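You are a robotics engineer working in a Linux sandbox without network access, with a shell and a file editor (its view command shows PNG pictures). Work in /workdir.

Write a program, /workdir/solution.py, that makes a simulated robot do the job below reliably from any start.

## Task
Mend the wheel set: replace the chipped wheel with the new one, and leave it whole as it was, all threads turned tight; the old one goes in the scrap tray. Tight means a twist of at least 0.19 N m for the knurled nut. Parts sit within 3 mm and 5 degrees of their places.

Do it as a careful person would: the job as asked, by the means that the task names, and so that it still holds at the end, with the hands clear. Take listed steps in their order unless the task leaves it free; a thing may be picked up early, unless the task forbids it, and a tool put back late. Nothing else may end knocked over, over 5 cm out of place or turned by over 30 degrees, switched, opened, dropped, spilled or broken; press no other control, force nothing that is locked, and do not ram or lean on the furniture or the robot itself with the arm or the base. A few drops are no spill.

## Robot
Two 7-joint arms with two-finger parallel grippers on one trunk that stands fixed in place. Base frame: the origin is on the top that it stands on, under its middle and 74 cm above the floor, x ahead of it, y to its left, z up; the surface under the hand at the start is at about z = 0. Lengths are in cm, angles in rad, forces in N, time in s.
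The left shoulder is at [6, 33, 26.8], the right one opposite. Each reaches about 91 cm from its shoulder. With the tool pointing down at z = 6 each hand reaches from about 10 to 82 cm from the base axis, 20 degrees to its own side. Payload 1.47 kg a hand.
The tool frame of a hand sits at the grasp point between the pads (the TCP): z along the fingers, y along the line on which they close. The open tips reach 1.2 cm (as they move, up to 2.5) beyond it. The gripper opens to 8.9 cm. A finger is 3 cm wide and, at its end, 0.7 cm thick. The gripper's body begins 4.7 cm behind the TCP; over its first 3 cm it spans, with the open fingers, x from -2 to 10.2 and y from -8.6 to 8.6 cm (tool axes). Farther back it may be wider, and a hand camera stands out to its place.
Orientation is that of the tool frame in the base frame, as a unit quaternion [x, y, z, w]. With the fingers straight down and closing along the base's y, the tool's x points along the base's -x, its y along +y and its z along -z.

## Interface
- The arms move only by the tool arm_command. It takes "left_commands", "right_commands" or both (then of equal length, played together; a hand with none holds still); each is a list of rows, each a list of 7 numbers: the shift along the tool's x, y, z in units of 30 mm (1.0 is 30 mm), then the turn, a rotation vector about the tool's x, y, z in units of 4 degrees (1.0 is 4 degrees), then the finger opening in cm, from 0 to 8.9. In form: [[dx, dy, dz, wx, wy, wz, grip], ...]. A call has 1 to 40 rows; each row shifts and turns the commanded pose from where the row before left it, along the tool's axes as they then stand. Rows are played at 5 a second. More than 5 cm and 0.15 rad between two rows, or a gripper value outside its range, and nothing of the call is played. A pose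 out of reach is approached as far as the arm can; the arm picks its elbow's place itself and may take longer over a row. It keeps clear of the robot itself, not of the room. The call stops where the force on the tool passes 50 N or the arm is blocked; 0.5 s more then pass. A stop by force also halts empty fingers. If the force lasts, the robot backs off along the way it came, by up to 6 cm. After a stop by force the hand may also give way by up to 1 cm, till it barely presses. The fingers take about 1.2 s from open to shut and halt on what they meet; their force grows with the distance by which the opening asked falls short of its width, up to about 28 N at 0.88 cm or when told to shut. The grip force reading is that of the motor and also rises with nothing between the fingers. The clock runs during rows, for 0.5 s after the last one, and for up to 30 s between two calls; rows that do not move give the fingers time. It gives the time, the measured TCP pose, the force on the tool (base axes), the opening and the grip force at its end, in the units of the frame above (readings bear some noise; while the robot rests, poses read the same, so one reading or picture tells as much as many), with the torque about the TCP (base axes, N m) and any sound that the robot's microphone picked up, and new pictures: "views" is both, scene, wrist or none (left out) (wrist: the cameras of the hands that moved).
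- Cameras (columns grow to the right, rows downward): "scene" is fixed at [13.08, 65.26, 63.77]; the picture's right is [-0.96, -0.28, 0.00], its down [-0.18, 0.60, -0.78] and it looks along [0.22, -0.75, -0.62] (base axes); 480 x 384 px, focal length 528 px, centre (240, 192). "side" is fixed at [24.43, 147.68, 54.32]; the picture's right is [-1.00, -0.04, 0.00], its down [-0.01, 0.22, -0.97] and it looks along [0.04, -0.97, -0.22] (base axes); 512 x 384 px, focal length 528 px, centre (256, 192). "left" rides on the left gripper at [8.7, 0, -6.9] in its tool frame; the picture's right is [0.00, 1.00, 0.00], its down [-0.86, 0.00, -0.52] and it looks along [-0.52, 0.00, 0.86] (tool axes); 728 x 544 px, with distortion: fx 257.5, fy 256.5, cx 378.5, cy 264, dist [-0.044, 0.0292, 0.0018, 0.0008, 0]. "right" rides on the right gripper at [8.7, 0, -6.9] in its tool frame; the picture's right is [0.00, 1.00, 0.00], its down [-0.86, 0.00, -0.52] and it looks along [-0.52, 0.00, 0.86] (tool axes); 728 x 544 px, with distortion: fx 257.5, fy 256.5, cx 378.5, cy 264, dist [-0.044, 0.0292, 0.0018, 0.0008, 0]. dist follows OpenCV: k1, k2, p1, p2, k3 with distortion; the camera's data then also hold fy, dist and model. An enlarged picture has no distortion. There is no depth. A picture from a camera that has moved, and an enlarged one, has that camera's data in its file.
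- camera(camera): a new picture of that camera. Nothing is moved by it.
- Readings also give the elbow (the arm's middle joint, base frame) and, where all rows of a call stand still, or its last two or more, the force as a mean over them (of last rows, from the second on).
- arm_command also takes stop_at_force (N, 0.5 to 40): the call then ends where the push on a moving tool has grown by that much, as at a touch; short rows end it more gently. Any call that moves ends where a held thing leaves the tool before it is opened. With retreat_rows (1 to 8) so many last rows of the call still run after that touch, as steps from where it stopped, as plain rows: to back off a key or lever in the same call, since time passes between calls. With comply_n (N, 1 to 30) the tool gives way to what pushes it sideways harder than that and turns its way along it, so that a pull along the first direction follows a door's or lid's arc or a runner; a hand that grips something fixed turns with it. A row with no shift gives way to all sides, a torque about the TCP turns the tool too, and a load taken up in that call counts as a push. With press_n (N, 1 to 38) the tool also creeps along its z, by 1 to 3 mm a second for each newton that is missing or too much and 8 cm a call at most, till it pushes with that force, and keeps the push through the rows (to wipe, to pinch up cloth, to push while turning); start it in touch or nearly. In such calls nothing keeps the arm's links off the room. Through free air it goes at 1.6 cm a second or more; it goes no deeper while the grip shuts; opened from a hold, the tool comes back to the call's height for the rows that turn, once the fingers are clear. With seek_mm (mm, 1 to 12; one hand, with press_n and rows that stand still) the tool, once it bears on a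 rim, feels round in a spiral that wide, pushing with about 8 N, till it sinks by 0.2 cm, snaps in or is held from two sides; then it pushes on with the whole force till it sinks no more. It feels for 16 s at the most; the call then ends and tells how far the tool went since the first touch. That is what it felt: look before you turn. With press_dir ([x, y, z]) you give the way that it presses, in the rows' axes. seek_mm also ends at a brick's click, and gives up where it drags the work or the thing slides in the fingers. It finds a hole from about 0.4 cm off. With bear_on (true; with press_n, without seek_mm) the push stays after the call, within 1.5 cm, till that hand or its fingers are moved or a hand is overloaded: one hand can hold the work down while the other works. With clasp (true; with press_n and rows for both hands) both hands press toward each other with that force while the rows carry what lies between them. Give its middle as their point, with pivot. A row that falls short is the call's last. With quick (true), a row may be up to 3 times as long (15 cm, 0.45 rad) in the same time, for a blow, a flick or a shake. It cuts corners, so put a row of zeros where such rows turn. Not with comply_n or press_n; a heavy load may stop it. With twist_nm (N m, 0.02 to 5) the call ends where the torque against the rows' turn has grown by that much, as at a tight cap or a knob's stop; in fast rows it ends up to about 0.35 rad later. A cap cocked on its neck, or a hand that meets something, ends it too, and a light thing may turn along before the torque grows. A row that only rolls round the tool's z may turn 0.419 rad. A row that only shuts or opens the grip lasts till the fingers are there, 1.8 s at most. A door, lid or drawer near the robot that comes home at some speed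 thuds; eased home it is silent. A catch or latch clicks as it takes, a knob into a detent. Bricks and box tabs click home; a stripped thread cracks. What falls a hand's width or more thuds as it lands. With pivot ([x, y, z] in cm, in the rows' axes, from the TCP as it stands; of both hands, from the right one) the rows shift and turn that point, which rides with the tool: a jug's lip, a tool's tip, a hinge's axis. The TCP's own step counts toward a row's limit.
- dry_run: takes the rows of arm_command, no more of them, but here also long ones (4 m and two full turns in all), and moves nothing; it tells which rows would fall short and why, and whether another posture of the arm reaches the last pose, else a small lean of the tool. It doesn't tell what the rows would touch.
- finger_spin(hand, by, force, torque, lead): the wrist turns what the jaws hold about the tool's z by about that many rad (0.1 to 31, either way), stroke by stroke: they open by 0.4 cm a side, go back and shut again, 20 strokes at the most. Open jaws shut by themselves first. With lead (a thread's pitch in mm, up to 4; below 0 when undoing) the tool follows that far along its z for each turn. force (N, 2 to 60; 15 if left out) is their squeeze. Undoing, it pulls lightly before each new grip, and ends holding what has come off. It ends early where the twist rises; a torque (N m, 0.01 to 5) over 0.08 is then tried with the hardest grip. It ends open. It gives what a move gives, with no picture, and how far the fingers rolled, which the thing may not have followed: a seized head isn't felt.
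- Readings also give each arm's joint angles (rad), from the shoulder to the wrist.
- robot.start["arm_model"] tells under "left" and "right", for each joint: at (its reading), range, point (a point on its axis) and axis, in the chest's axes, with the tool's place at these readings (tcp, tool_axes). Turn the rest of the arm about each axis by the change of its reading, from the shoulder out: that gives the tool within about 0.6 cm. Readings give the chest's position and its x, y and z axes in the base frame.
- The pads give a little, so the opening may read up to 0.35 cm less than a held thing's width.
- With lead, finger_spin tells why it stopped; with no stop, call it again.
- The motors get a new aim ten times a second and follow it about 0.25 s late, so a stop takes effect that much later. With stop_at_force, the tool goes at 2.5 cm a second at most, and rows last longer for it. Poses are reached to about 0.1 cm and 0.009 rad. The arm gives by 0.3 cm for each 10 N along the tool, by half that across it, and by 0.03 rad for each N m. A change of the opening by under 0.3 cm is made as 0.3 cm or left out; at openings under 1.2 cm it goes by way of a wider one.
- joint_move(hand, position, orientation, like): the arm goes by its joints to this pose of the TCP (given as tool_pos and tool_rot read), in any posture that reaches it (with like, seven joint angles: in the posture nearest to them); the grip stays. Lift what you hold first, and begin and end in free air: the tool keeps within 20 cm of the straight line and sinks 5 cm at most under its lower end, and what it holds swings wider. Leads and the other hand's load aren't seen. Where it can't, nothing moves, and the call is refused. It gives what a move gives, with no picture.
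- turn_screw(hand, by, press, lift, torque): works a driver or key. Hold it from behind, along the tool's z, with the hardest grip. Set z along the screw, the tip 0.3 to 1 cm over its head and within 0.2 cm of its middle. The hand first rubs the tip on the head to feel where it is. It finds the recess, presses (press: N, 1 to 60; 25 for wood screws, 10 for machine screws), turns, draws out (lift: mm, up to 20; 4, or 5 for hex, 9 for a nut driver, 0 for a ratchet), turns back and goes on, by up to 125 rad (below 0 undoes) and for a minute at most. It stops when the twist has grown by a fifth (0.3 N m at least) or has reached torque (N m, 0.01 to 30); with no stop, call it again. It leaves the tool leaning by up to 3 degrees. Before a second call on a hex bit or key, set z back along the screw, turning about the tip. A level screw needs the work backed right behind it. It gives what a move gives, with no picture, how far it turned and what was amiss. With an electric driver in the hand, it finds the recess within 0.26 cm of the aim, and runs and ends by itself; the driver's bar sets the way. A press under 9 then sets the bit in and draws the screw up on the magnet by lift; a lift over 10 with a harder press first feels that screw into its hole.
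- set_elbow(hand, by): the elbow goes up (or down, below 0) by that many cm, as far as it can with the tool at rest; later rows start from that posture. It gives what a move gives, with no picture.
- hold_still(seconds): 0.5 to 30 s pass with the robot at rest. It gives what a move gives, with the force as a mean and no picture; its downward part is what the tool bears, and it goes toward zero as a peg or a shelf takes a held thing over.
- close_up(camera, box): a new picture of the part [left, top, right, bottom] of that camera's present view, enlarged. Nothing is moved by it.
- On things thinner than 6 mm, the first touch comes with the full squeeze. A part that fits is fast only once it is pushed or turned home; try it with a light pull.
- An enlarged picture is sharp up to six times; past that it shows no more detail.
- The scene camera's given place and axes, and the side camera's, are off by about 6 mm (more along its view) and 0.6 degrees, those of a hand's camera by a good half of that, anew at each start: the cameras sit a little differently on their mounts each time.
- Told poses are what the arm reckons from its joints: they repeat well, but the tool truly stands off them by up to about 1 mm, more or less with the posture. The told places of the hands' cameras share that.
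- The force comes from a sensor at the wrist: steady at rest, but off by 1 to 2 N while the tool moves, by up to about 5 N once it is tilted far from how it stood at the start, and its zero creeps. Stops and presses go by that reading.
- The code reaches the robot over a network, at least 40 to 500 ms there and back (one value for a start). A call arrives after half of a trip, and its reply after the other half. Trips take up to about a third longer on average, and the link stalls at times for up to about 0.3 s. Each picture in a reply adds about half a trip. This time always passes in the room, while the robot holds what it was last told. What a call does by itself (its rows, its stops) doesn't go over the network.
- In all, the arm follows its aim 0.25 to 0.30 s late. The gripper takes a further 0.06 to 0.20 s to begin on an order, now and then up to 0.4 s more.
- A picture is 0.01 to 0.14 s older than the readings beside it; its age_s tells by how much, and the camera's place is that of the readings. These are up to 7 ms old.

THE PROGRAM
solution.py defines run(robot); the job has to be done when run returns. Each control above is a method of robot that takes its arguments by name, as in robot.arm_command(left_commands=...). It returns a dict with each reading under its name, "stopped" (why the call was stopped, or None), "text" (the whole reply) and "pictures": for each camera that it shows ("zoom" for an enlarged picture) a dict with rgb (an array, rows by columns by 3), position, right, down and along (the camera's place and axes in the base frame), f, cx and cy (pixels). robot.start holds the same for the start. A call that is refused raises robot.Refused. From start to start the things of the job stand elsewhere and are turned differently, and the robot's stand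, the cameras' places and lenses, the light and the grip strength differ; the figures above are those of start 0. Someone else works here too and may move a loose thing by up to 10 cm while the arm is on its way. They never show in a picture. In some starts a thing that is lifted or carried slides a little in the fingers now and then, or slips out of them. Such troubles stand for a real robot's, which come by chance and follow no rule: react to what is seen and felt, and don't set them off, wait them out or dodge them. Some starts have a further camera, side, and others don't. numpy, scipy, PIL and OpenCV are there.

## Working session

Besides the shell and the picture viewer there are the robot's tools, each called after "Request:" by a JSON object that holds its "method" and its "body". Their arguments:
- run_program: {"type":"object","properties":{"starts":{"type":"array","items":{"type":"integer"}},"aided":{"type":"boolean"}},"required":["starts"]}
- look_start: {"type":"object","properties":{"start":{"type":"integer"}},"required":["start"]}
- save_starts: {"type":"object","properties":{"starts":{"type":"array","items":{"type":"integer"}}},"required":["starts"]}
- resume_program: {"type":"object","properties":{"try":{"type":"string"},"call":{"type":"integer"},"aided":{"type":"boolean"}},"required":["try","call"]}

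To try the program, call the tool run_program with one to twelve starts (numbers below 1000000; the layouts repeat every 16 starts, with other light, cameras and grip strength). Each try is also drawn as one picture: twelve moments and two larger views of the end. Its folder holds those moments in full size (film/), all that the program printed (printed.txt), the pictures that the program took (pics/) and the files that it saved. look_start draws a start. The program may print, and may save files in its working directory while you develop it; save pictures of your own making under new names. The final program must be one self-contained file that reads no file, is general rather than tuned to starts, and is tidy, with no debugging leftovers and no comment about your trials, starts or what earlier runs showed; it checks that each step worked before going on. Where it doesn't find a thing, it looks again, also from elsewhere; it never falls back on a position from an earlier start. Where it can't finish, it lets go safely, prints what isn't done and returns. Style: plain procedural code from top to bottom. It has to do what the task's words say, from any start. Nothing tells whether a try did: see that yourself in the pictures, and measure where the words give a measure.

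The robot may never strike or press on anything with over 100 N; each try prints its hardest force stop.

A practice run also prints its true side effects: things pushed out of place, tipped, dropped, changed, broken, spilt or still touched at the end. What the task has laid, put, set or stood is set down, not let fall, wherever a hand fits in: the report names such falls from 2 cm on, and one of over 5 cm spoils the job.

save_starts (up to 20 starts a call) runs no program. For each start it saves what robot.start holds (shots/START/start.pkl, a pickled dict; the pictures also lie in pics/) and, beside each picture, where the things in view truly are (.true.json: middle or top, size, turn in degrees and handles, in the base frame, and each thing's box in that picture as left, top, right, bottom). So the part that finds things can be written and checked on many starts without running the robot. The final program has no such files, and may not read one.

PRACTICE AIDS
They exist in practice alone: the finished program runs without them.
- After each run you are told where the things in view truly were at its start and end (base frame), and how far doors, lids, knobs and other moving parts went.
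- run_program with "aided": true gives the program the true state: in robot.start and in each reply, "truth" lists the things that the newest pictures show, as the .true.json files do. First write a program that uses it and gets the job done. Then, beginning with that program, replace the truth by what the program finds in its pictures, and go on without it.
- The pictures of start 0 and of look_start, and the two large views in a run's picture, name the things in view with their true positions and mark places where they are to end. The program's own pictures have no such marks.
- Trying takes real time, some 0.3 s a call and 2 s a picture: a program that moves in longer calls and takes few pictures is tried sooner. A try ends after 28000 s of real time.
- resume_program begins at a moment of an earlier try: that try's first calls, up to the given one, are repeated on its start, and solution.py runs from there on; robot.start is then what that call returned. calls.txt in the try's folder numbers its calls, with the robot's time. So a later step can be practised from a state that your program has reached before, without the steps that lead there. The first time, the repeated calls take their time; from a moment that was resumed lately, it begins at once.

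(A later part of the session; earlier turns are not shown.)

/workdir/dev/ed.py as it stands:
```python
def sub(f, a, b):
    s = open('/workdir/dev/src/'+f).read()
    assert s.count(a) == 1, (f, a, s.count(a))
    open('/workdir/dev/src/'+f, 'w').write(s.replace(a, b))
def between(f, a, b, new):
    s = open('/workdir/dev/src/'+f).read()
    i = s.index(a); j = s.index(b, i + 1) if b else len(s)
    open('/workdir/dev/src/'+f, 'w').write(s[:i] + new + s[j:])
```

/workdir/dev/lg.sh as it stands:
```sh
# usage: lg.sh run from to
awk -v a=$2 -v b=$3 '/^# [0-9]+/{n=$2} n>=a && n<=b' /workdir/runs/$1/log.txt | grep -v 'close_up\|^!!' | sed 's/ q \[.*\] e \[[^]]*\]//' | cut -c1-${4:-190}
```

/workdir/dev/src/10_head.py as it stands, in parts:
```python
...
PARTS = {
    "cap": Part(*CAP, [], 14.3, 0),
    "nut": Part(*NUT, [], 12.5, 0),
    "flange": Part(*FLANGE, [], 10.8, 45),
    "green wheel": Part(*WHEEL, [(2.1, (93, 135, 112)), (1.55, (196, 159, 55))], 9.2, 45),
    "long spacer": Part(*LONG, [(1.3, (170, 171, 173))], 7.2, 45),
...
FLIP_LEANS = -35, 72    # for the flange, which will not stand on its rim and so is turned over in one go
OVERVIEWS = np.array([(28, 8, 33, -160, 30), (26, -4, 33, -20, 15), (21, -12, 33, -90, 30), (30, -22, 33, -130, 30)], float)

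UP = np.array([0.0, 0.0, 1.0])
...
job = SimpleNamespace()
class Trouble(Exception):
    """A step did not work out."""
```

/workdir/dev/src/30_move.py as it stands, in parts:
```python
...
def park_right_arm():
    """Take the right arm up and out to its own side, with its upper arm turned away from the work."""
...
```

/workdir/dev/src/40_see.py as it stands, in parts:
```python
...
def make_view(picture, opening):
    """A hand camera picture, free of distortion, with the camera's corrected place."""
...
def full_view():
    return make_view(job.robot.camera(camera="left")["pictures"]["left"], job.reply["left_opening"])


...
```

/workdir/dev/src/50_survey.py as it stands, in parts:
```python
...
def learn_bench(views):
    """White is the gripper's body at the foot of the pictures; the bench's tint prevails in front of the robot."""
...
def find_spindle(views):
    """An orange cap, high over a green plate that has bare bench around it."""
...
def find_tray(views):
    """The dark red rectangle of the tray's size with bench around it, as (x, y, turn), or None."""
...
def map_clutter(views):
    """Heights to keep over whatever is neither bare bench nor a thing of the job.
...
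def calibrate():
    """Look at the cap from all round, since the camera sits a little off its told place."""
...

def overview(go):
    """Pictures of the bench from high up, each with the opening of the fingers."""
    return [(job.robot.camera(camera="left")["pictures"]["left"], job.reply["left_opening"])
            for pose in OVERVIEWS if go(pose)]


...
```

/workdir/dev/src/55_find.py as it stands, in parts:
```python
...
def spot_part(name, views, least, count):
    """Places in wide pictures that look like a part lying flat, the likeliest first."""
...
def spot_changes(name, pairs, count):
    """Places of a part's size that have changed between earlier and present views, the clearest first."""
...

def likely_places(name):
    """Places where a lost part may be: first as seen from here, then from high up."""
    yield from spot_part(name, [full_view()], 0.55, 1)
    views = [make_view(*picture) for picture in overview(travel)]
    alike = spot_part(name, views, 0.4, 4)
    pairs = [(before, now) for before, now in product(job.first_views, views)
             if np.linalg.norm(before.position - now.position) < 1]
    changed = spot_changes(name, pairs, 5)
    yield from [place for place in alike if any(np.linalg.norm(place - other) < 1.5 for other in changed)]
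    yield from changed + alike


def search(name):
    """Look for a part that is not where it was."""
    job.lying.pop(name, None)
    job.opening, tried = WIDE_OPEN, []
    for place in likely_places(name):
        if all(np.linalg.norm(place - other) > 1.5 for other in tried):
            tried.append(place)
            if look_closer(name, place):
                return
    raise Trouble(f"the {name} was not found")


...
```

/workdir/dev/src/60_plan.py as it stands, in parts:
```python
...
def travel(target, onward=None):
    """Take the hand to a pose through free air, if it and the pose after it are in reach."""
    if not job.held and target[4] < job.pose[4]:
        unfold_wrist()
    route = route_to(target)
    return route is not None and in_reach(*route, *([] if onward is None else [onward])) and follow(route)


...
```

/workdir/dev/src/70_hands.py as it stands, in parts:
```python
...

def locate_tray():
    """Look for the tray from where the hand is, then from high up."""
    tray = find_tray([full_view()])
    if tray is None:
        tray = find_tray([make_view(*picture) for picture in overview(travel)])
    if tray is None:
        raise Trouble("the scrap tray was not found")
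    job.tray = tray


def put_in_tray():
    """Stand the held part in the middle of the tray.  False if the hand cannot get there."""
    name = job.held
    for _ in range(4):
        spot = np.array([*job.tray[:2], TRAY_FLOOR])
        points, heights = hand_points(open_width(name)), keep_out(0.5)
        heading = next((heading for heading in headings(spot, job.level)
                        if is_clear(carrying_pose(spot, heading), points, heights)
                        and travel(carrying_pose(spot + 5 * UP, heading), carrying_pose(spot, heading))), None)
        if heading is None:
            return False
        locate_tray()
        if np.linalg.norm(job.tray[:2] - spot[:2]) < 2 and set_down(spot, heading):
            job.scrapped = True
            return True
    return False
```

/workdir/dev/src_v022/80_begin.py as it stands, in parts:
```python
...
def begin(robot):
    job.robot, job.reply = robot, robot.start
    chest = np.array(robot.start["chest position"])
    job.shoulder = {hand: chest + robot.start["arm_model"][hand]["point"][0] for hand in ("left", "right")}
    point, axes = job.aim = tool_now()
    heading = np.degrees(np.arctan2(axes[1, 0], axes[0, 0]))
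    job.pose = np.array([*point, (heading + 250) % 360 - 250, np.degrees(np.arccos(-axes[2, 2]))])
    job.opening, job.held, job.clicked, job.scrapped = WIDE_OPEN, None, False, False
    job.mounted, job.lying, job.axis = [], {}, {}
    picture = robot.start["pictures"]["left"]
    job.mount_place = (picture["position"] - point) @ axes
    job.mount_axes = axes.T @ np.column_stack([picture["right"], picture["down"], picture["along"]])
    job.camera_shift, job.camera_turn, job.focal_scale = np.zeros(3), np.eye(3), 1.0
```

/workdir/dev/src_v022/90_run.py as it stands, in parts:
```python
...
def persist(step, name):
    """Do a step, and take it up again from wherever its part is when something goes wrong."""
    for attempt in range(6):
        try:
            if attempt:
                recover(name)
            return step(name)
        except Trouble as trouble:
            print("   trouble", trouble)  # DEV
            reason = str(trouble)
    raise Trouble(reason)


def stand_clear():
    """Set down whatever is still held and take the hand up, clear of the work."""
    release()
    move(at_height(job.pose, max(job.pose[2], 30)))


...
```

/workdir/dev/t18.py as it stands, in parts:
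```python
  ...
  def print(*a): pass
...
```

```bash
cd /workdir; sh dev/lg.sh 028_start131 125 140 170 | head -8; echo ...; sh dev/lg.sh 028_start131 218 260 190 | grep -v "overview\|onspindle\|dry NO"; echo ...; sed -n '/== put_on nut/,/== put_on cap/p' runs/028_start131/log.txt | grep -v 'close_up\|^!!\|dry NO' | sed 's/ q \[.*\] e \[[^]]*\]//' | cut -c1-170 | head -60
```

```text
# 126 follow<travel<spindle_heading t218 [21.19, -9.14, 20.82] az-106/45 F [0.8, -0.2, -1.0] Tz -0.07 o 5.67 0.1  
   onspindle flange [20.97 -9.89 10.62] off [ 0.    0.02 -0.18] support 1.00 True
# 128 grip_on_spindle<take_off t222 [21.13, -9.14, 14.39] az-106/45 F [0.7, 0.0, -0.8] Tz -0.04 o 5.67 0.1  
# 129 set_fingers<take_hold<grip_on_spindle t223 [21.21, -9.19, 14.37] az-106/45 F [1.4, 0.0, -0.8] Tz -0.07 o 2.75 28.1  
# 130 lift_off<take_off t226 [21.23, -9.14, 20.16] az-106/45 F [1.1, 0.3, -1.8] Tz -0.08 o 2.75 27.7  
   gauge flange shift [-0.03 -0.03 -0.03] world [ 0.04  0.04 -0.  ] pitch 0.4 support 0.98
# 133 follow<travel<set_down t229 [29.34, -20.39, 6.81] az-122/45 F [1.2, 0.2, -1.6] Tz -0.08 o 2.75 28.0  
   gauge flange shift [ 0.01 -0.   -0.01] world [ 0.   -0.    0.02] pitch 0.6 support 0.98
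...
   inspect new wheel [ 12.89 -23.12  -0.  ] axis [0. 0. 1.] ev 32.8 support 0.95 True
# 219 pick_up<fetch<put_on t380 [13.38, -22.89, 5.19] az-158/45 F [1.6, 0.8, -0.8] Tz 0.03 o 7.33 0.2  
# 220 pick_up<fetch<put_on t382 [13.39, -22.84, 2.65] az-158/45 F [1.3, 0.5, -0.9] Tz 0.0 o 7.33 0.1  
# 221 set_fingers<take_hold<pick_up t384 [13.41, -22.85, 2.68] az-158/45 F [1.4, 0.6, -0.4] Tz -0.02 o 5.6 26.5  
# 222 rise<pick_up<fetch t385 [13.36, -22.86, 5.16] az-158/45 F [1.2, 0.3, -1.7] Tz 0.0 o 5.6 27.2  
# 224 follow<travel<spindle_heading t387 [13.33, -22.82, 15.57] az-159/45 F [1.5, 0.2, -1.0] Tz -0.02 o 0.4 1.8 stopped in row 4 : the held thing left the tool; the commanded pose is now the
   trouble the new wheel slipped out of the hand
# 225 set_fingers<let_go<release t389 [13.33, -22.85, 15.6] az-159/45 F [1.3, 0.2, -1.0] Tz -0.03 o 7.33 0.0  
# 226 hold_still t391 [13.33, -22.85, 15.6] az-159/45 F [1.5, 0.2, -1.1] Tz -0.04 o 7.33 0.0  
# 227 recover t392 [13.33, -22.85, 15.6] az-159/45 F [1.2, 0.5, -1.3] Tz 0.01 o 7.33 0.0  
# 228 camera full_view<likely_places<search
   ranked [(0.86, [12.4, -22.4, 0.0])]
# 230 follow<travel<look_closer t394 [12.4, -22.39, 7.51] az-159/45 F [1.5, 0.5, -1.1] Tz 0.01 o 8.88 0.1  
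   inspect new wheel [ 12.52 -22.29  -0.  ] axis [0. 0. 1.] ev 34.5 support 0.99 True
# 234 follow<travel<pick_up t396 [13.05, -22.09, 6.59] az-158/45 F [1.5, 0.4, -1.2] Tz -0.02 o 7.28 0.0  
   inspect new wheel [ 12.5  -22.29  -0.  ] axis [0. 0. 1.] ev 34.2 support 1.00 True
# 236 pick_up<fetch<put_on t397 [13.0, -22.12, 5.2] az-158/45 F [1.3, 0.4, -0.9] Tz -0.01 o 7.28 0.0  
# 237 pick_up<fetch<put_on t399 [13.01, -22.06, 2.75] az-158/45 F [1.0, 0.3, -0.7] Tz 0.01 o 7.28 0.1  
# 238 set_fingers<take_hold<pick_up t401 [13.04, -22.09, 2.78] az-158/45 F [1.1, 1.8, 2.5] Tz 0.03 o 5.6 27.5  
# 239 rise<pick_up<fetch t402 [13.02, -22.06, 5.23] az-158/45 F [1.3, 0.4, -1.9] Tz -0.01 o 5.6 27.4  
# 241 follow<travel<spindle_heading t406 [21.15, -9.35, 19.47] az-106/45 F [0.9, 0.2, -1.8] Tz -0.06 o 5.6 27.4  
   gauge new wheel shift [-0.02 -0.01  0.07] world [-0.   -0.03 -0.06] pitch 3.2 support 0.94
# 243 slide_on<put_on t407 [21.15, -9.37, 19.19] az-106/45 F [1.0, 0.5, -1.6] Tz -0.08 o 5.6 27.9  
# 244 feel_down<work_down<slide_on t416 [21.18, -9.42, 5.65] az-106/45 F [0.8, 0.8, -0.6] Tz -0.06 o 5.6 27.7 TOUCH 39  
   work_down new wheel over rest 0.00 [-0.2  0.3  1. ]
# 245 set_fingers<let_go<put_on t417 [21.18, -9.42, 5.64] az-106/45 F [1.0, 0.0, -1.4] Tz -0.08 o 7.33 0.0  
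# 247 follow<travel<spindle_heading t419 [21.13, -9.36, 20.08] az-105/45 F [1.0, 0.2, -1.1] Tz -0.08 o 7.33 0.0  
== put_on short spacer
# 251 follow<travel<pick_up t423 [31.82, 23.7, 6.9] az-76/45 F [0.5, 0.2, -1.0] Tz -0.05 o 4.92 0.2  
   inspect short spacer [31.94 23.08  0.  ] axis [ 0. -0.  1.] ev 15.8 support 0.97 True
# 253 pick_up<fetch<put_on t425 [31.78, 23.84, 5.39] az-76/45 F [0.4, 0.0, -0.7] Tz -0.02 o 4.92 0.2  
# 254 pick_up<fetch<put_on t427 [31.82, 23.85, 2.97] az-76/45 F [0.5, 0.0, -0.8] Tz -0.03 o 4.92 0.1  
# 255 set_fingers<take_hold<pick_up t428 [31.81, 23.86, 2.94] az-76/45 F [0.4, 0.0, -0.9] Tz -0.03 o 3.15 27.2  
# 256 rise<pick_up<fetch t429 [31.72, 23.82, 5.38] az-76/45 F [0.4, -0.2, -1.7] Tz -0.04 o 3.15 28.0  
# 258 follow<travel<spindle_heading t434 [21.37, -9.14, 19.5] az-106/45 F [1.4, 0.2, -2.0] Tz -0.11 o 3.15 27.8  
   gauge short spacer shift [ 0.05 -0.08 -0.07] world [ 0.08 -0.01  0.09] pitch 1.2 support 0.97
# 260 slide_on<put_on t436 [21.17, -9.24, 19.11] az-106/45 F [1.0, 0.1, -1.7] Tz -0.07 o 3.15 27.8  
...
== put_on nut
# 351 follow<travel<pick_up t566 [37.98, -39.6, 6.68] az83/20 F [0.2, -0.3, -1.1] Tz 0.0 o 5.28 0.1  
   inspect nut [ 37.96 -40.24  -0.03] axis [-0. -0. -1.] ev 16.0 support 0.86 True
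# 353 pick_up<fetch<put_on t568 [37.98, -39.63, 6.0] az84/20 F [0.3, -0.4, -0.9] Tz -0.01 o 5.28 0.1  ['left hand out of reach, approached as far as the arm can: row 1 (r
# 354 pick_up<fetch<put_on t571 [37.84, -39.68, 2.82] az84/20 F [0.5, -0.4, -0.7] Tz -0.02 o 5.28 0.1  
# 355 set_fingers<take_hold<pick_up t573 [37.88, -39.69, 2.86] az84/20 F [0.4, -0.2, -0.7] Tz -0.02 o 3.55 27.7  
# 356 rise<pick_up<fetch t574 [37.89, -39.58, 5.28] az84/20 F [0.3, -0.3, -1.9] Tz -0.01 o 3.55 27.6  
# 361 follow<travel<set_down t585 [28.66, 24.08, 5.79] az-80/65 F [0.9, -0.8, -1.8] Tz -0.08 o 3.55 27.8  
# 362 set_elbow t586 [28.69, 24.11, 5.83] az-80/65 F [0.6, -0.8, -1.9] Tz -0.04 o 3.55 27.7  ['left hand out of reach, approached as far as the arm can: row 1']
# 363 feel_down<set_down<put_aside t590 [28.66, 24.14, 2.58] az-80/65 F [1.0, -0.9, 0.3] Tz -0.04 o 3.55 28.1 TOUCH 13  
   set_down nut [28.87 22.1   0.01]
# 364 set_fingers<let_go<set_down t591 [28.66, 24.14, 2.58] az-80/65 F [0.5, -0.6, -0.5] Tz -0.03 o 5.28 0.1  
# 365 rise<set_down<put_aside t592 [28.67, 24.07, 6.56] az-80/65 F [0.3, -1.1, -1.4] Tz -0.02 o 5.28 0.0  
   inspect nut [28.58 22.24  1.01] axis [ 0.16 -0.99  0.01] ev 8.8 support 0.80 True
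# 368 follow<travel<pick_up t600 [28.59, 21.97, 7.34] az-80/0 F [-0.3, -0.4, -0.2] Tz -0.01 o 5.28 0.3  
# 369 set_elbow t601 [28.6, 21.97, 7.33] az-80/0 F [-0.2, -0.4, -0.3] Tz -0.01 o 5.28 0.1  
   inspect nut [28.58 22.3   1.04] axis [ 0.17 -0.99 -0.01] ev 13.0 support 0.87 True
# 371 pick_up<fetch<put_on t608 [28.55, 22.04, 5.84] az-81/0 F [0.2, -0.2, -0.7] Tz -0.01 o 5.28 0.0  
# 372 pick_up<fetch<put_on t610 [28.64, 22.0, 3.39] az-81/0 F [0.1, -0.5, -0.4] Tz 0.01 o 5.28 0.0  
# 373 set_fingers<take_hold<pick_up t611 [28.61, 22.01, 3.38] az-81/0 F [-0.2, -0.6, -0.3] Tz 0.0 o 3.55 28.1  
# 374 rise<pick_up<fetch t612 [28.59, 22.01, 5.86] az-81/0 F [-0.3, -0.6, -1.4] Tz 0.0 o 3.55 27.8  
# 377 follow<travel<set_down t617 [32.15, 22.25, 5.49] az-100/65 F [0.8, -0.9, -2.4] Tz -0.11 o 3.55 27.5  
# 378 feel_down<set_down<put_aside t620 [32.15, 22.34, 2.38] az-100/65 F [1.1, -0.5, -0.7] Tz -0.11 o 3.55 27.7 TOUCH 13  
   set_down nut [31.95 21.07  0.04]
# 379 set_fingers<let_go<set_down t621 [32.15, 22.34, 2.38] az-100/65 F [1.1, -0.4, -0.8] Tz -0.13 o 5.33 0.0  
# 380 rise<set_down<put_aside t623 [32.11, 22.27, 6.36] az-100/65 F [1.0, -0.6, -1.5] Tz -0.12 o 5.33 0.0  
   inspect nut [32.08 21.65 -0.  ] axis [-0. -0.  1.] ev 20.0 support 0.95 True
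# 383 follow<travel<pick_up t629 [32.07, 21.55, 6.47] az7/0 F [-0.1, -0.3, -0.6] Tz 0.0 o 5.33 0.1  
# 384 set_elbow t630 [32.04, 21.62, 6.51] az7/0 F [-0.2, -0.2, -0.5] Tz 0.0 o 5.33 0.1  ['left hand out of reach, approached as far as the arm can: row 1']
   inspect nut [32.09 21.7  -0.  ] axis [-0. -0.  1.] ev 17.8 support 0.95 True
# 386 pick_up<fetch<put_on t632 [32.02, 21.64, 4.95] az7/0 F [-0.3, -0.3, -0.8] Tz -0.01 o 5.33 0.0  
# 387 pick_up<fetch<put_on t634 [32.02, 21.68, 2.44] az7/0 F [-0.3, -0.3, -0.4] Tz 0.0 o 5.33 0.2  
# 388 set_fingers<take_hold<pick_up t635 [32.04, 21.66, 2.45] az7/0 F [-0.2, -0.3, -0.7] Tz 0.01 o 3.55 27.6  
# 389 rise<pick_up<fetch t636 [32.06, 21.69, 4.96] az7/0 F [0.2, -0.2, -1.4] Tz 0.0 o 3.55 27.6  
# 391 follow<travel<spindle_heading t640 [20.93, -9.88, 19.08] az-71/0 F [-0.1, 0.1, -1.5] Tz 0.01 o 3.55 28.0  
# 392 set_elbow t642 [20.91, -9.81, 19.03] az-71/0 F [-0.1, -0.1, -1.3] Tz 0.0 o 3.55 28.6  ['left hand out of reach, approached as far as the arm can: row 1']
   gauge nut shift [-0.04  0.02  0.05] world [-0.03  0.03 -0.05] pitch 0.4 support 0.88
# 394 slide_on<put_on t643 [20.98, -9.91, 18.83] az-71/0 F [-0.3, -0.4, -1.2] Tz -0.01 o 3.55 27.2  
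# 395 feel_down<work_down<slide_on t646 [20.99, -9.87, 16.0] az-71/0 F [0.1, 0.2, -0.1] Tz 0.0 o 3.55 28.3 TOUCH 13  
   work_down nut over rest -0.05 [0.4 0.6 1.1]
# 396 set_fingers<let_go<put_on t647 [20.93, -9.95, 15.99] az-71/0 F [-0.3, -0.2, -0.5] Tz 0.0 o 5.33 0.1  
# 398 follow<travel<spindle_heading t648 [20.97, -9.91, 19.97] az-71/0 F [0.0, -0.3, -0.6] Tz -0.01 o 5.35 0.1  
   onspindle nut [20.97 -9.89 13.43] off [-0.    0.03  0.93] support 0.86 True
   onspindle nut [20.98 -9.89 13.43] off [0.01 0.02 0.93] support 0.84 True
# 402 grip_on_spindle<screw_down_nut<put_on t651 [20.93, -9.87, 15.81] az-71/0 F [-0.3, 0.0, -0.7] Tz 0.0 o 5.35 0.0  
# 403 set_fingers<take_hold<grip_on_spindle t653 [20.97, -9.85, 15.82] az-71/0 F [1.0, 2.4, 1.1] Tz -0.02 o 3.55 27.7  
# 406 regrip<screw_down_nut<put_on t656 [20.92, -9.9, 15.87] az96/0 F [-0.1, -0.3, -0.6] Tz 0.0 o 4.85 0.2  
# 407 set_fingers<take_hold<regrip t658 [21.02, -9.9, 15.89] az96/0 F [2.5, -0.6, -0.5] Tz 0.02 o 3.55 27.4  
# 408 screw_down_nut<put_on t662 [20.98, -9.91, 15.65] az145/0 F [0.5, 1.1, 2.7] Tz 0.04 o 3.55 27.9  
# 409 regrip<screw_down_nut<put_on t666 [20.96, -9.94, 15.71] az96/0 F [-0.2, -0.5, -0.6] Tz 0.0 o 4.85 0.0  
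# 410 set_fingers<take_hold<regrip t668 [21.01, -9.95, 15.75] az96/0 F [2.0, 0.0, -0.1] Tz 0.02 o 3.52 27.1  
# 411 screw_down_nut<put_on t673 [20.99, -9.91, 15.51] az146/0 F [3.0, -1.3, 1.1] Tz 0.03 o 3.52 27.6  
# 412 regrip<screw_down_nut<put_on t677 [20.98, -9.91, 15.52] az96/0 F [0.0, -0.5, -0.8] Tz 0.0 o 4.75 0.0  
# 413 set_fingers<take_hold<regrip t679 [21.01, -9.91, 15.57] az96/0 F [1.9, -0.5, -0.1] Tz 0.0 o 3.55 27.9  
# 414 screw_down_nut<put_on t685 [20.96, -9.9, 15.35] az145/0 F [0.8, 1.0, 2.7] Tz 0.03 o 3.55 28.2  
# 415 regrip<screw_down_nut<put_on t689 [20.91, -9.95, 15.42] az96/0 F [-0.3, -0.6, -0.4] Tz 0.01 o 4.75 0.0  
# 416 set_fingers<take_hold<regrip t690 [21.01, -9.93, 15.42] az96/0 F [1.9, -0.5, -0.4] Tz 0.02 o 3.55 28.0  
# 417 screw_down_nut<put_on t695 [20.99, -9.89, 15.19] az145/0 F [1.0, 1.1, 2.3] Tz 0.04 o 3.55 27.8  
# 418 regrip<screw_down_nut<put_on t699 [21.0, -9.9, 15.28] az96/0 F [0.0, -0.2, -0.5] Tz -0.01 o 4.8 0.0  
# 419 set_fingers<take_hold<regrip t701 [21.03, -9.9, 15.28] az96/0 F [2.2, -0.3, -0.5] Tz 0.0 o 3.55 27.5  
```

```bash
cd /workdir/dev; cat > e1.py <<'E'
from ed import *
between('10_head.py', "OVERVIEWS =", "UP = np", '''LOOKOUTS = (    # hand poses high over the bench: the usual ones, then further ones for when those do not do
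    [(28, 8, 33, -160, 30), (26, -4, 33, -20, 15), (21, -12, 33, -90, 30), (30, -22, 33, -130, 30)],
    [(36, -30, 33, -100, 30), (18, -10, 35, -140, 30), (33, -2, 36, -100, 20), (34, 16, 33, -60, 15)],
)

''')
between('50_survey.py', "def overview(go):", None, '''def overview(poses, go):
    """Pictures of the bench from high up, each with the opening of the fingers."""
    return [(job.robot.camera(camera="left")["pictures"]["left"], job.reply["left_opening"])
            for pose in np.array(poses, float) if go(pose)]


def find_wheel_set(pictures):
    """Find the spindle and the tray in wide pictures, and calibrate the camera on the spindle's cap."""
    if len(pictures) < 2:
        raise Trouble("the hand does not get high over the bench")
    views = [make_view(*picture) for picture in pictures]
    learn_bench(views)
    job.spindle, job.tray = find_spindle(views), find_tray(views)
    if job.spindle is None or job.tray is None:
        raise Trouble("the wheel set or the scrap tray was not found")
    map_clutter(views)
    calibrate()


def survey():
    """Find the wheel set, the tray and the new wheel, and map what else stands on the bench."""
    for poses in LOOKOUTS * 2:
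        pictures = overview(poses, fly_to)
        try:
            find_wheel_set(pictures)
            break
        except Trouble as trouble:
            reason = str(trouble)
    else:
        raise Trouble(reason)
    job.first_views = [make_view(*picture) for picture in pictures]
    for place in spot_part("new wheel", job.first_views, 0.4, 1):
        job.lying["new wheel"], job.axis["new wheel"] = place, UP
    map_clutter(job.first_views)


''')
between('55_find.py', "def likely_places(name):", "def search(name):", '''def likely_places(name):
    """Places where a lost part may be: first as seen from here, then from one set of lookouts after the other."""
    yield from spot_part(name, [full_view()], 0.55, 1)
    for poses in LOOKOUTS:
        views = [make_view(*picture) for picture in overview(poses, travel)]
        alike = spot_part(name, views, 0.4, 4)
        pairs = [(before, now) for before, now in product(job.first_views, views)
                 if np.linalg.norm(before.position - now.position) < 1]
        changed = spot_changes(name, pairs, 5)
        yield from [place for place in alike if any(np.linalg.norm(place - other) < 1.5 for other in changed)]
        yield from changed + alike


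''')
between('70_hands.py', "def locate_tray():", "def put_in_tray():", '''def locate_tray():
    """Look for the tray from where the hand is, then from high up."""
    tray = find_tray([full_view()])
    for poses in LOOKOUTS:
        if tray is None:
            tray = find_tray([make_view(*picture) for picture in overview(poses, travel)])
    if tray is None:
        raise Trouble("the scrap tray was not found")
    job.tray = tray


''')
sub('80_begin.py', "    job.mounted, job.lying, job.axis = [], {}, {}\n", '''    job.mounted, job.lying, job.axis = [name for name in reversed(PARTS) if name != "new wheel"], {}, {}
''')
sub('90_run.py', "        except Trouble as trouble:\n            print(\"   trouble\"", "        except (Trouble, job.robot.Refused) as trouble:\n            print(\"   trouble\"")
E
python3 e1.py; cat > exp8.py <<'E'
def run(robot):
    global LOOKOUTS
    begin(robot); park_right_arm()
    LOOKOUTS = LOOKOUTS[::-1]
    survey()
    print('spindle', job.spindle, 'tray', job.tray, job.lying, job.camera_shift, job.focal_scale, len(job.first_views))
    print('travel', [travel(np.array(p, float)) for p in LOOKOUTS[1] + LOOKOUTS[0]])
    stand_clear()
E
cd ..; sh dev/build.sh dev/exp8.py
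```

```text
(no output)
```

Request:
{"method": "run_program", "body": {"starts": [122,1,7,8], "aided": true}}

```text
start 122: the program ran to its end; ended at 72 s after 49 calls; force stops 0; side effects: none; picture: runs/029_start122/film.png
truly, at the start (base frame, cm): new wheel middle [2.1, -21.3, 0.8], turned -54.0 degrees; white wheel middle [21.0, -10.0, 6.4], turned -90.0 degrees; long spacer middle [21.0, -10.0, 8.2], turned -90.0 degrees; green wheel middle [21.0, -10.0, 10.0], turned -90.0 degrees; clamping flange middle [21.0, -10.0, 11.6], turned -90.0 degrees; knurled nut middle [21.0, -10.0, 13.3], turned -90.0 degrees; thread cap middle [21.0, -10.0, 15.2], turned -90.0 degrees; chipped wheel middle [21.0, -10.0, 3.6], turned -90.0 degrees; scrap tray top [22.0, 10.0, 0.4], turned -90.0 degrees; leaflet middle [54.1, -3.1, 13.3], turned -110.0 degrees; scrap tray middle [22.0, 10.0, 1.4], turned -90.0 degrees; dressing stick carton middle [53.0, -57.0, 3.0], turned -83.0 degrees
truly, at the end (base frame, cm): new wheel middle [2.1, -21.3, 0.8], turned -54.0 degrees; white wheel middle [21.0, -10.0, 6.4], turned -90.0 degrees; long spacer middle [21.0, -10.0, 8.2], turned -90.0 degrees; green wheel middle [21.0, -10.0, 10.0], turned -90.0 degrees; clamping flange middle [21.0, -10.0, 11.6], turned -90.0 degrees; knurled nut middle [21.0, -10.0, 13.3], turned -90.0 degrees; thread cap middle [21.0, -10.0, 15.2], turned -90.0 degrees; chipped wheel middle [21.0, -10.0, 3.6], turned -90.0 degrees; scrap tray top [22.0, 10.0, 0.4], turned -90.0 degrees; scrap tray middle [22.0, 10.0, 1.4], turned -90.0 degrees; leaflet middle [54.1, -3.1, 13.3], turned -110.0 degrees; blotter carton middle [53.0, 37.0, 3.5], turned -95.0 degrees

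start 1: the program ran to its end; ended at 78 s after 53 calls; force stops 0; side effects: none; picture: runs/029_start1/film.png
truly, at the start (base frame, cm): new wheel middle [32.7, -25.3, 0.8], turned 74.0 degrees; white wheel middle [21.0, -20.0, 6.4], turned -90.0 degrees; long spacer middle [21.0, -20.0, 8.2], turned -90.0 degrees; green wheel middle [21.0, -20.0, 10.0], turned -90.0 degrees; clamping flange middle [21.0, -20.0, 11.6], turned -90.0 degrees; knurled nut middle [21.0, -20.0, 13.3], turned -90.0 degrees; thread cap middle [21.0, -20.0, 15.2], turned -90.0 degrees; chipped wheel middle [21.0, -20.0, 3.6], turned -90.0 degrees; scrap tray top [22.0, 0.0, 0.4], turned -90.0 degrees; scrap tray middle [22.0, 0.0, 1.4], turned -90.0 degrees; leaflet middle [56.4, -25.5, 13.3], turned -108.0 degrees; dressing stick carton middle [53.0, -67.0, 3.0], turned -83.0 degrees
truly, at the end (base frame, cm): new wheel middle [32.7, -25.3, 0.8], turned 74.0 degrees; white wheel middle [21.0, -20.0, 6.4], turned -90.0 degrees; long spacer middle [21.0, -20.0, 8.2], turned -90.0 degrees; green wheel middle [21.0, -20.0, 10.0], turned -90.0 degrees; clamping flange middle [21.0, -20.0, 11.6], turned -90.0 degrees; knurled nut middle [21.0, -20.0, 13.3], turned -90.0 degrees; thread cap middle [21.0, -20.0, 15.2], turned -90.0 degrees; chipped wheel middle [21.0, -20.0, 3.6], turned -90.0 degrees; scrap tray top [22.0, 0.0, 0.4], turned -90.0 degrees; blotter carton middle [53.0, 27.0, 3.5], turned -95.0 degrees; scrap tray middle [22.0, 0.0, 1.4], turned -90.0 degrees

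start 7: the program ran to its end; ended at 91 s after 49 calls; force stops 0; side effects: none; picture: runs/029_start7/film.png
truly, at the start (base frame, cm): new wheel middle [8.9, -14.0, 0.8], turned 57.0 degrees; short spacer middle [21.0, -10.0, 5.0], turned -90.0 degrees; white wheel middle [21.0, -10.0, 6.4], turned -90.0 degrees; long spacer middle [21.0, -10.0, 8.2], turned -90.0 degrees; green wheel middle [21.0, -10.0, 10.0], turned -90.0 degrees; clamping flange middle [21.0, -10.0, 11.6], turned -90.0 degrees; knurled nut middle [21.0, -10.0, 13.3], turned -90.0 degrees; thread cap middle [21.0, -10.0, 15.2], turned -90.0 degrees; chipped wheel middle [21.0, -10.0, 3.6], turned -90.0 degrees; scrap tray top [22.0, 10.0, 0.4], turned -90.0 degrees; leaflet middle [45.2, 1.5, 13.3], turned -90.0 degrees; dressing stick carton middle [53.0, -57.0, 3.0], turned -83.0 degrees; scrap tray middle [22.0, 10.0, 1.4], turned -90.0 degrees
truly, at the end (base frame, cm): new wheel middle [8.9, -14.0, 0.8], turned 57.0 degrees; short spacer middle [21.0, -10.0, 5.0], turned -90.0 degrees; white wheel middle [21.0, -10.0, 6.4], turned -90.0 degrees; long spacer middle [21.0, -10.0, 8.2], turned -90.0 degrees; green wheel middle [21.0, -10.0, 10.0], turned -90.0 degrees; clamping flange middle [21.0, -10.0, 11.6], turned -90.0 degrees; knurled nut middle [21.0, -10.0, 13.3], turned -90.0 degrees; thread cap middle [21.0, -10.0, 15.2], turned -90.0 degrees; chipped wheel middle [21.0, -10.0, 3.6], turned -90.0 degrees; scrap tray top [22.0, 10.0, 0.4], turned -90.0 degrees; leaflet middle [45.2, 1.5, 13.3], turned -90.0 degrees; scrap tray middle [22.0, 10.0, 1.4], turned -90.0 degrees; blotter carton middle [53.0, 37.0, 3.5], turned -95.0 degrees

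start 8: the program ran to its end; ended at 96 s after 54 calls; force stops 0; side effects: none; picture: runs/029_start8/film.png
truly, at the start (base frame, cm): new wheel middle [24.8, -9.9, 0.8], turned 106.0 degrees; white wheel middle [16.0, -15.0, 6.4], turned -90.0 degrees; long spacer middle [16.0, -15.0, 8.2], turned -90.0 degrees; green wheel middle [16.0, -15.0, 10.0], turned -90.0 degrees; clamping flange middle [16.0, -15.0, 11.6], turned -90.0 degrees; knurled nut middle [16.0, -15.0, 13.3], turned -90.0 degrees; thread cap middle [16.0, -15.0, 15.2], turned -90.0 degrees; chipped wheel middle [16.0, -15.0, 3.6], turned -90.0 degrees; scrap tray top [17.0, 5.0, 0.4], turned -90.0 degrees; leaflet middle [45.2, -9.3, 13.3], turned -101.0 degrees; dressing stick carton middle [48.0, -62.0, 3.0], turned -83.0 degrees
truly, at the end (base frame, cm): new wheel middle [24.8, -9.9, 0.8], turned 106.0 degrees; white wheel middle [16.0, -15.0, 6.4], turned -90.0 degrees; long spacer middle [16.0, -15.0, 8.2], turned -90.0 degrees; green wheel middle [16.0, -15.0, 10.0], turned -90.0 degrees; clamping flange middle [16.0, -15.0, 11.6], turned -90.0 degrees; knurled nut middle [16.0, -15.0, 13.3], turned -90.0 degrees; thread cap middle [16.0, -15.0, 15.2], turned -90.0 degrees; chipped wheel middle [16.0, -15.0, 3.6], turned -90.0 degrees; scrap tray top [17.0, 5.0, 0.4], turned -90.0 degrees; blotter carton middle [48.0, 32.0, 3.5], turned -95.0 degrees; leaflet middle [45.2, -9.3, 13.3], turned -101.0 degrees; scrap tray middle [17.0, 5.0, 1.4], turned -90.0 degrees
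```

```bash
cd /workdir; grep -h "^spindle\|^travel\|dry NO\|tray \[\|^!!" runs/029_*/log.txt | cut -c1-210
```

```text
   tray [21.5  -0.25  0.  ] score 0.98
spindle [ 21.03 -19.96   0.  ] tray [21.5  -0.25  0.  ] {'new wheel': array([ 32.55, -25.55,   0.  ])} [-0.39  0.01  0.  ] 0.9999524230542349 4
travel [True, True, True, True, True, True, True, True]
   tray [22.25 10.    0.  ] score 1.00
spindle [20.93 -9.96  0.  ] tray [22.25 10.    0.  ] {'new wheel': array([  2.  , -21.35,   0.  ])} [0.04 0.14 0.01] 0.9976700791039599 4
travel [True, True, True, True, True, True, True, True]
   tray [21.25  9.75  0.  ] score 0.86
spindle [20.92 -9.97  0.  ] tray [21.25  9.75  0.  ] {'new wheel': array([  8.75, -14.05,   0.  ])} [-0.42  0.26  0.82] 1.0057809468634236 4
travel [True, True, True, True, True, True, True, True]
   tray [17.25  5.    0.  ] score 0.99
spindle [ 16.02 -14.96   0.  ] tray [17.25  5.    0.  ] {'new wheel': array([ 24.75, -10.15,   0.  ])} [ 0.51 -0.11  0.41] 1.0022528237112456 4
travel [True, True, True, True, True, True, True, True]
```

```bash
cd /workdir; cat > dev/final.sh <<'E'
cd /workdir; cat dev/src/*.py | grep -v '# DEV$' > solution.py; python3 -m pyflakes solution.py; python3 -c "import ast;ast.parse(open('/workdir/solution.py').read())"
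E
sh dev/final.sh; wc solution.py; awk 'length>119{print FILENAME": "FNR": "length": "$0}' solution.py; grep -n "print\|open(\|DEV\|truth" solution.py; python3 -m pycodestyle --max-line-length=120 solution.py 2>&1 | head; python3 - <<'E'
import ast,re
s=open('/workdir/solution.py').read()
t=ast.parse(s)
for n in t.body:
    if isinstance(n,ast.FunctionDef):
        if len(re.findall(r'\b'+n.name+r'\b',s))<2: print('unused',n.name)
        if not ast.get_docstring(n): print('nodoc',n.name,end='; ')
    if isinstance(n,ast.Assign):
        for x in ast.walk(n.targets[0]):
            if isinstance(x,ast.Name) and len(re.findall(r'\b'+x.id+r'\b',s))<2: print('unused',x.id)
print()
print(sorted(set(re.findall(r'job\.(\w+)',s))))
E
```

```text
 1612  9124 73085 solution.py
solution.py: 23: 120: FLANGE = [(2.0, 0.0, 0.6), (1.4, 0.6, 1.6)], [(1.36, 1.6), (0.9, 1.6), (1.4, 0.6), (1.96, 0.6), (1.96, 0.0), (0.9, 0.0)]
solution.py: 139: 122:     pose[:3] += rise * UP + 0.9 * lean / 45 * level_direction(heading) - tip_reach(grip_width(name)) * axes_of(pose)[:, 2]
solution.py: 829: 121:     scores = (cv2.GaussianBlur(change, (0, 0), 0.7 * size) - cv2.GaussianBlur(change, (0, 0), 2 * size)) * room_for(name)
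1607:        print(f"Stopped: {trouble}.")
1608:        print("Not done:", ", ".join(f"{step.__name__.replace('_', ' ')} the {name}" for step, name in steps))
1612:        print(f"The hand could not be taken clear: {trouble}.")
python3.13: No module named pycodestyle
nodoc level_direction; nodoc at_height; nodoc radius_of; nodoc height_of; nodoc grip_width; nodoc open_width; nodoc to_middle; nodoc tilt_of; nodoc ring; nodoc tool_now; nodoc force; nodoc twist; nodoc waypoints; nodoc set_fingers; nodoc project; nodoc edge_normals; nodoc full_view; nodoc map_points; nodoc map_distance; nodoc has_hue; nodoc square; nodoc height_at; nodoc fill_box; nodoc is_clear; nodoc taking_pose; nodoc rise; nodoc let_go; nodoc held_place; nodoc grip_on_spindle; nodoc begin; nodoc is_in_the_way; nodoc sits_right; unused run
nodoc run; 
['aim', 'askew', 'axis', 'bare_clutter', 'bench_tint', 'camera_shift', 'camera_turn', 'clicked', 'clutter', 'first_views', 'flipping', 'focal_scale', 'held', 'level', 'lying', 'mount_axes', 'mount_place', 'mounted', 'offset', 'opening', 'pose', 'reply', 'robot', 'scrapped', 'shoulder', 'spindle', 'tray', 'white_tint']
python3.13: No module named pyflakes
```

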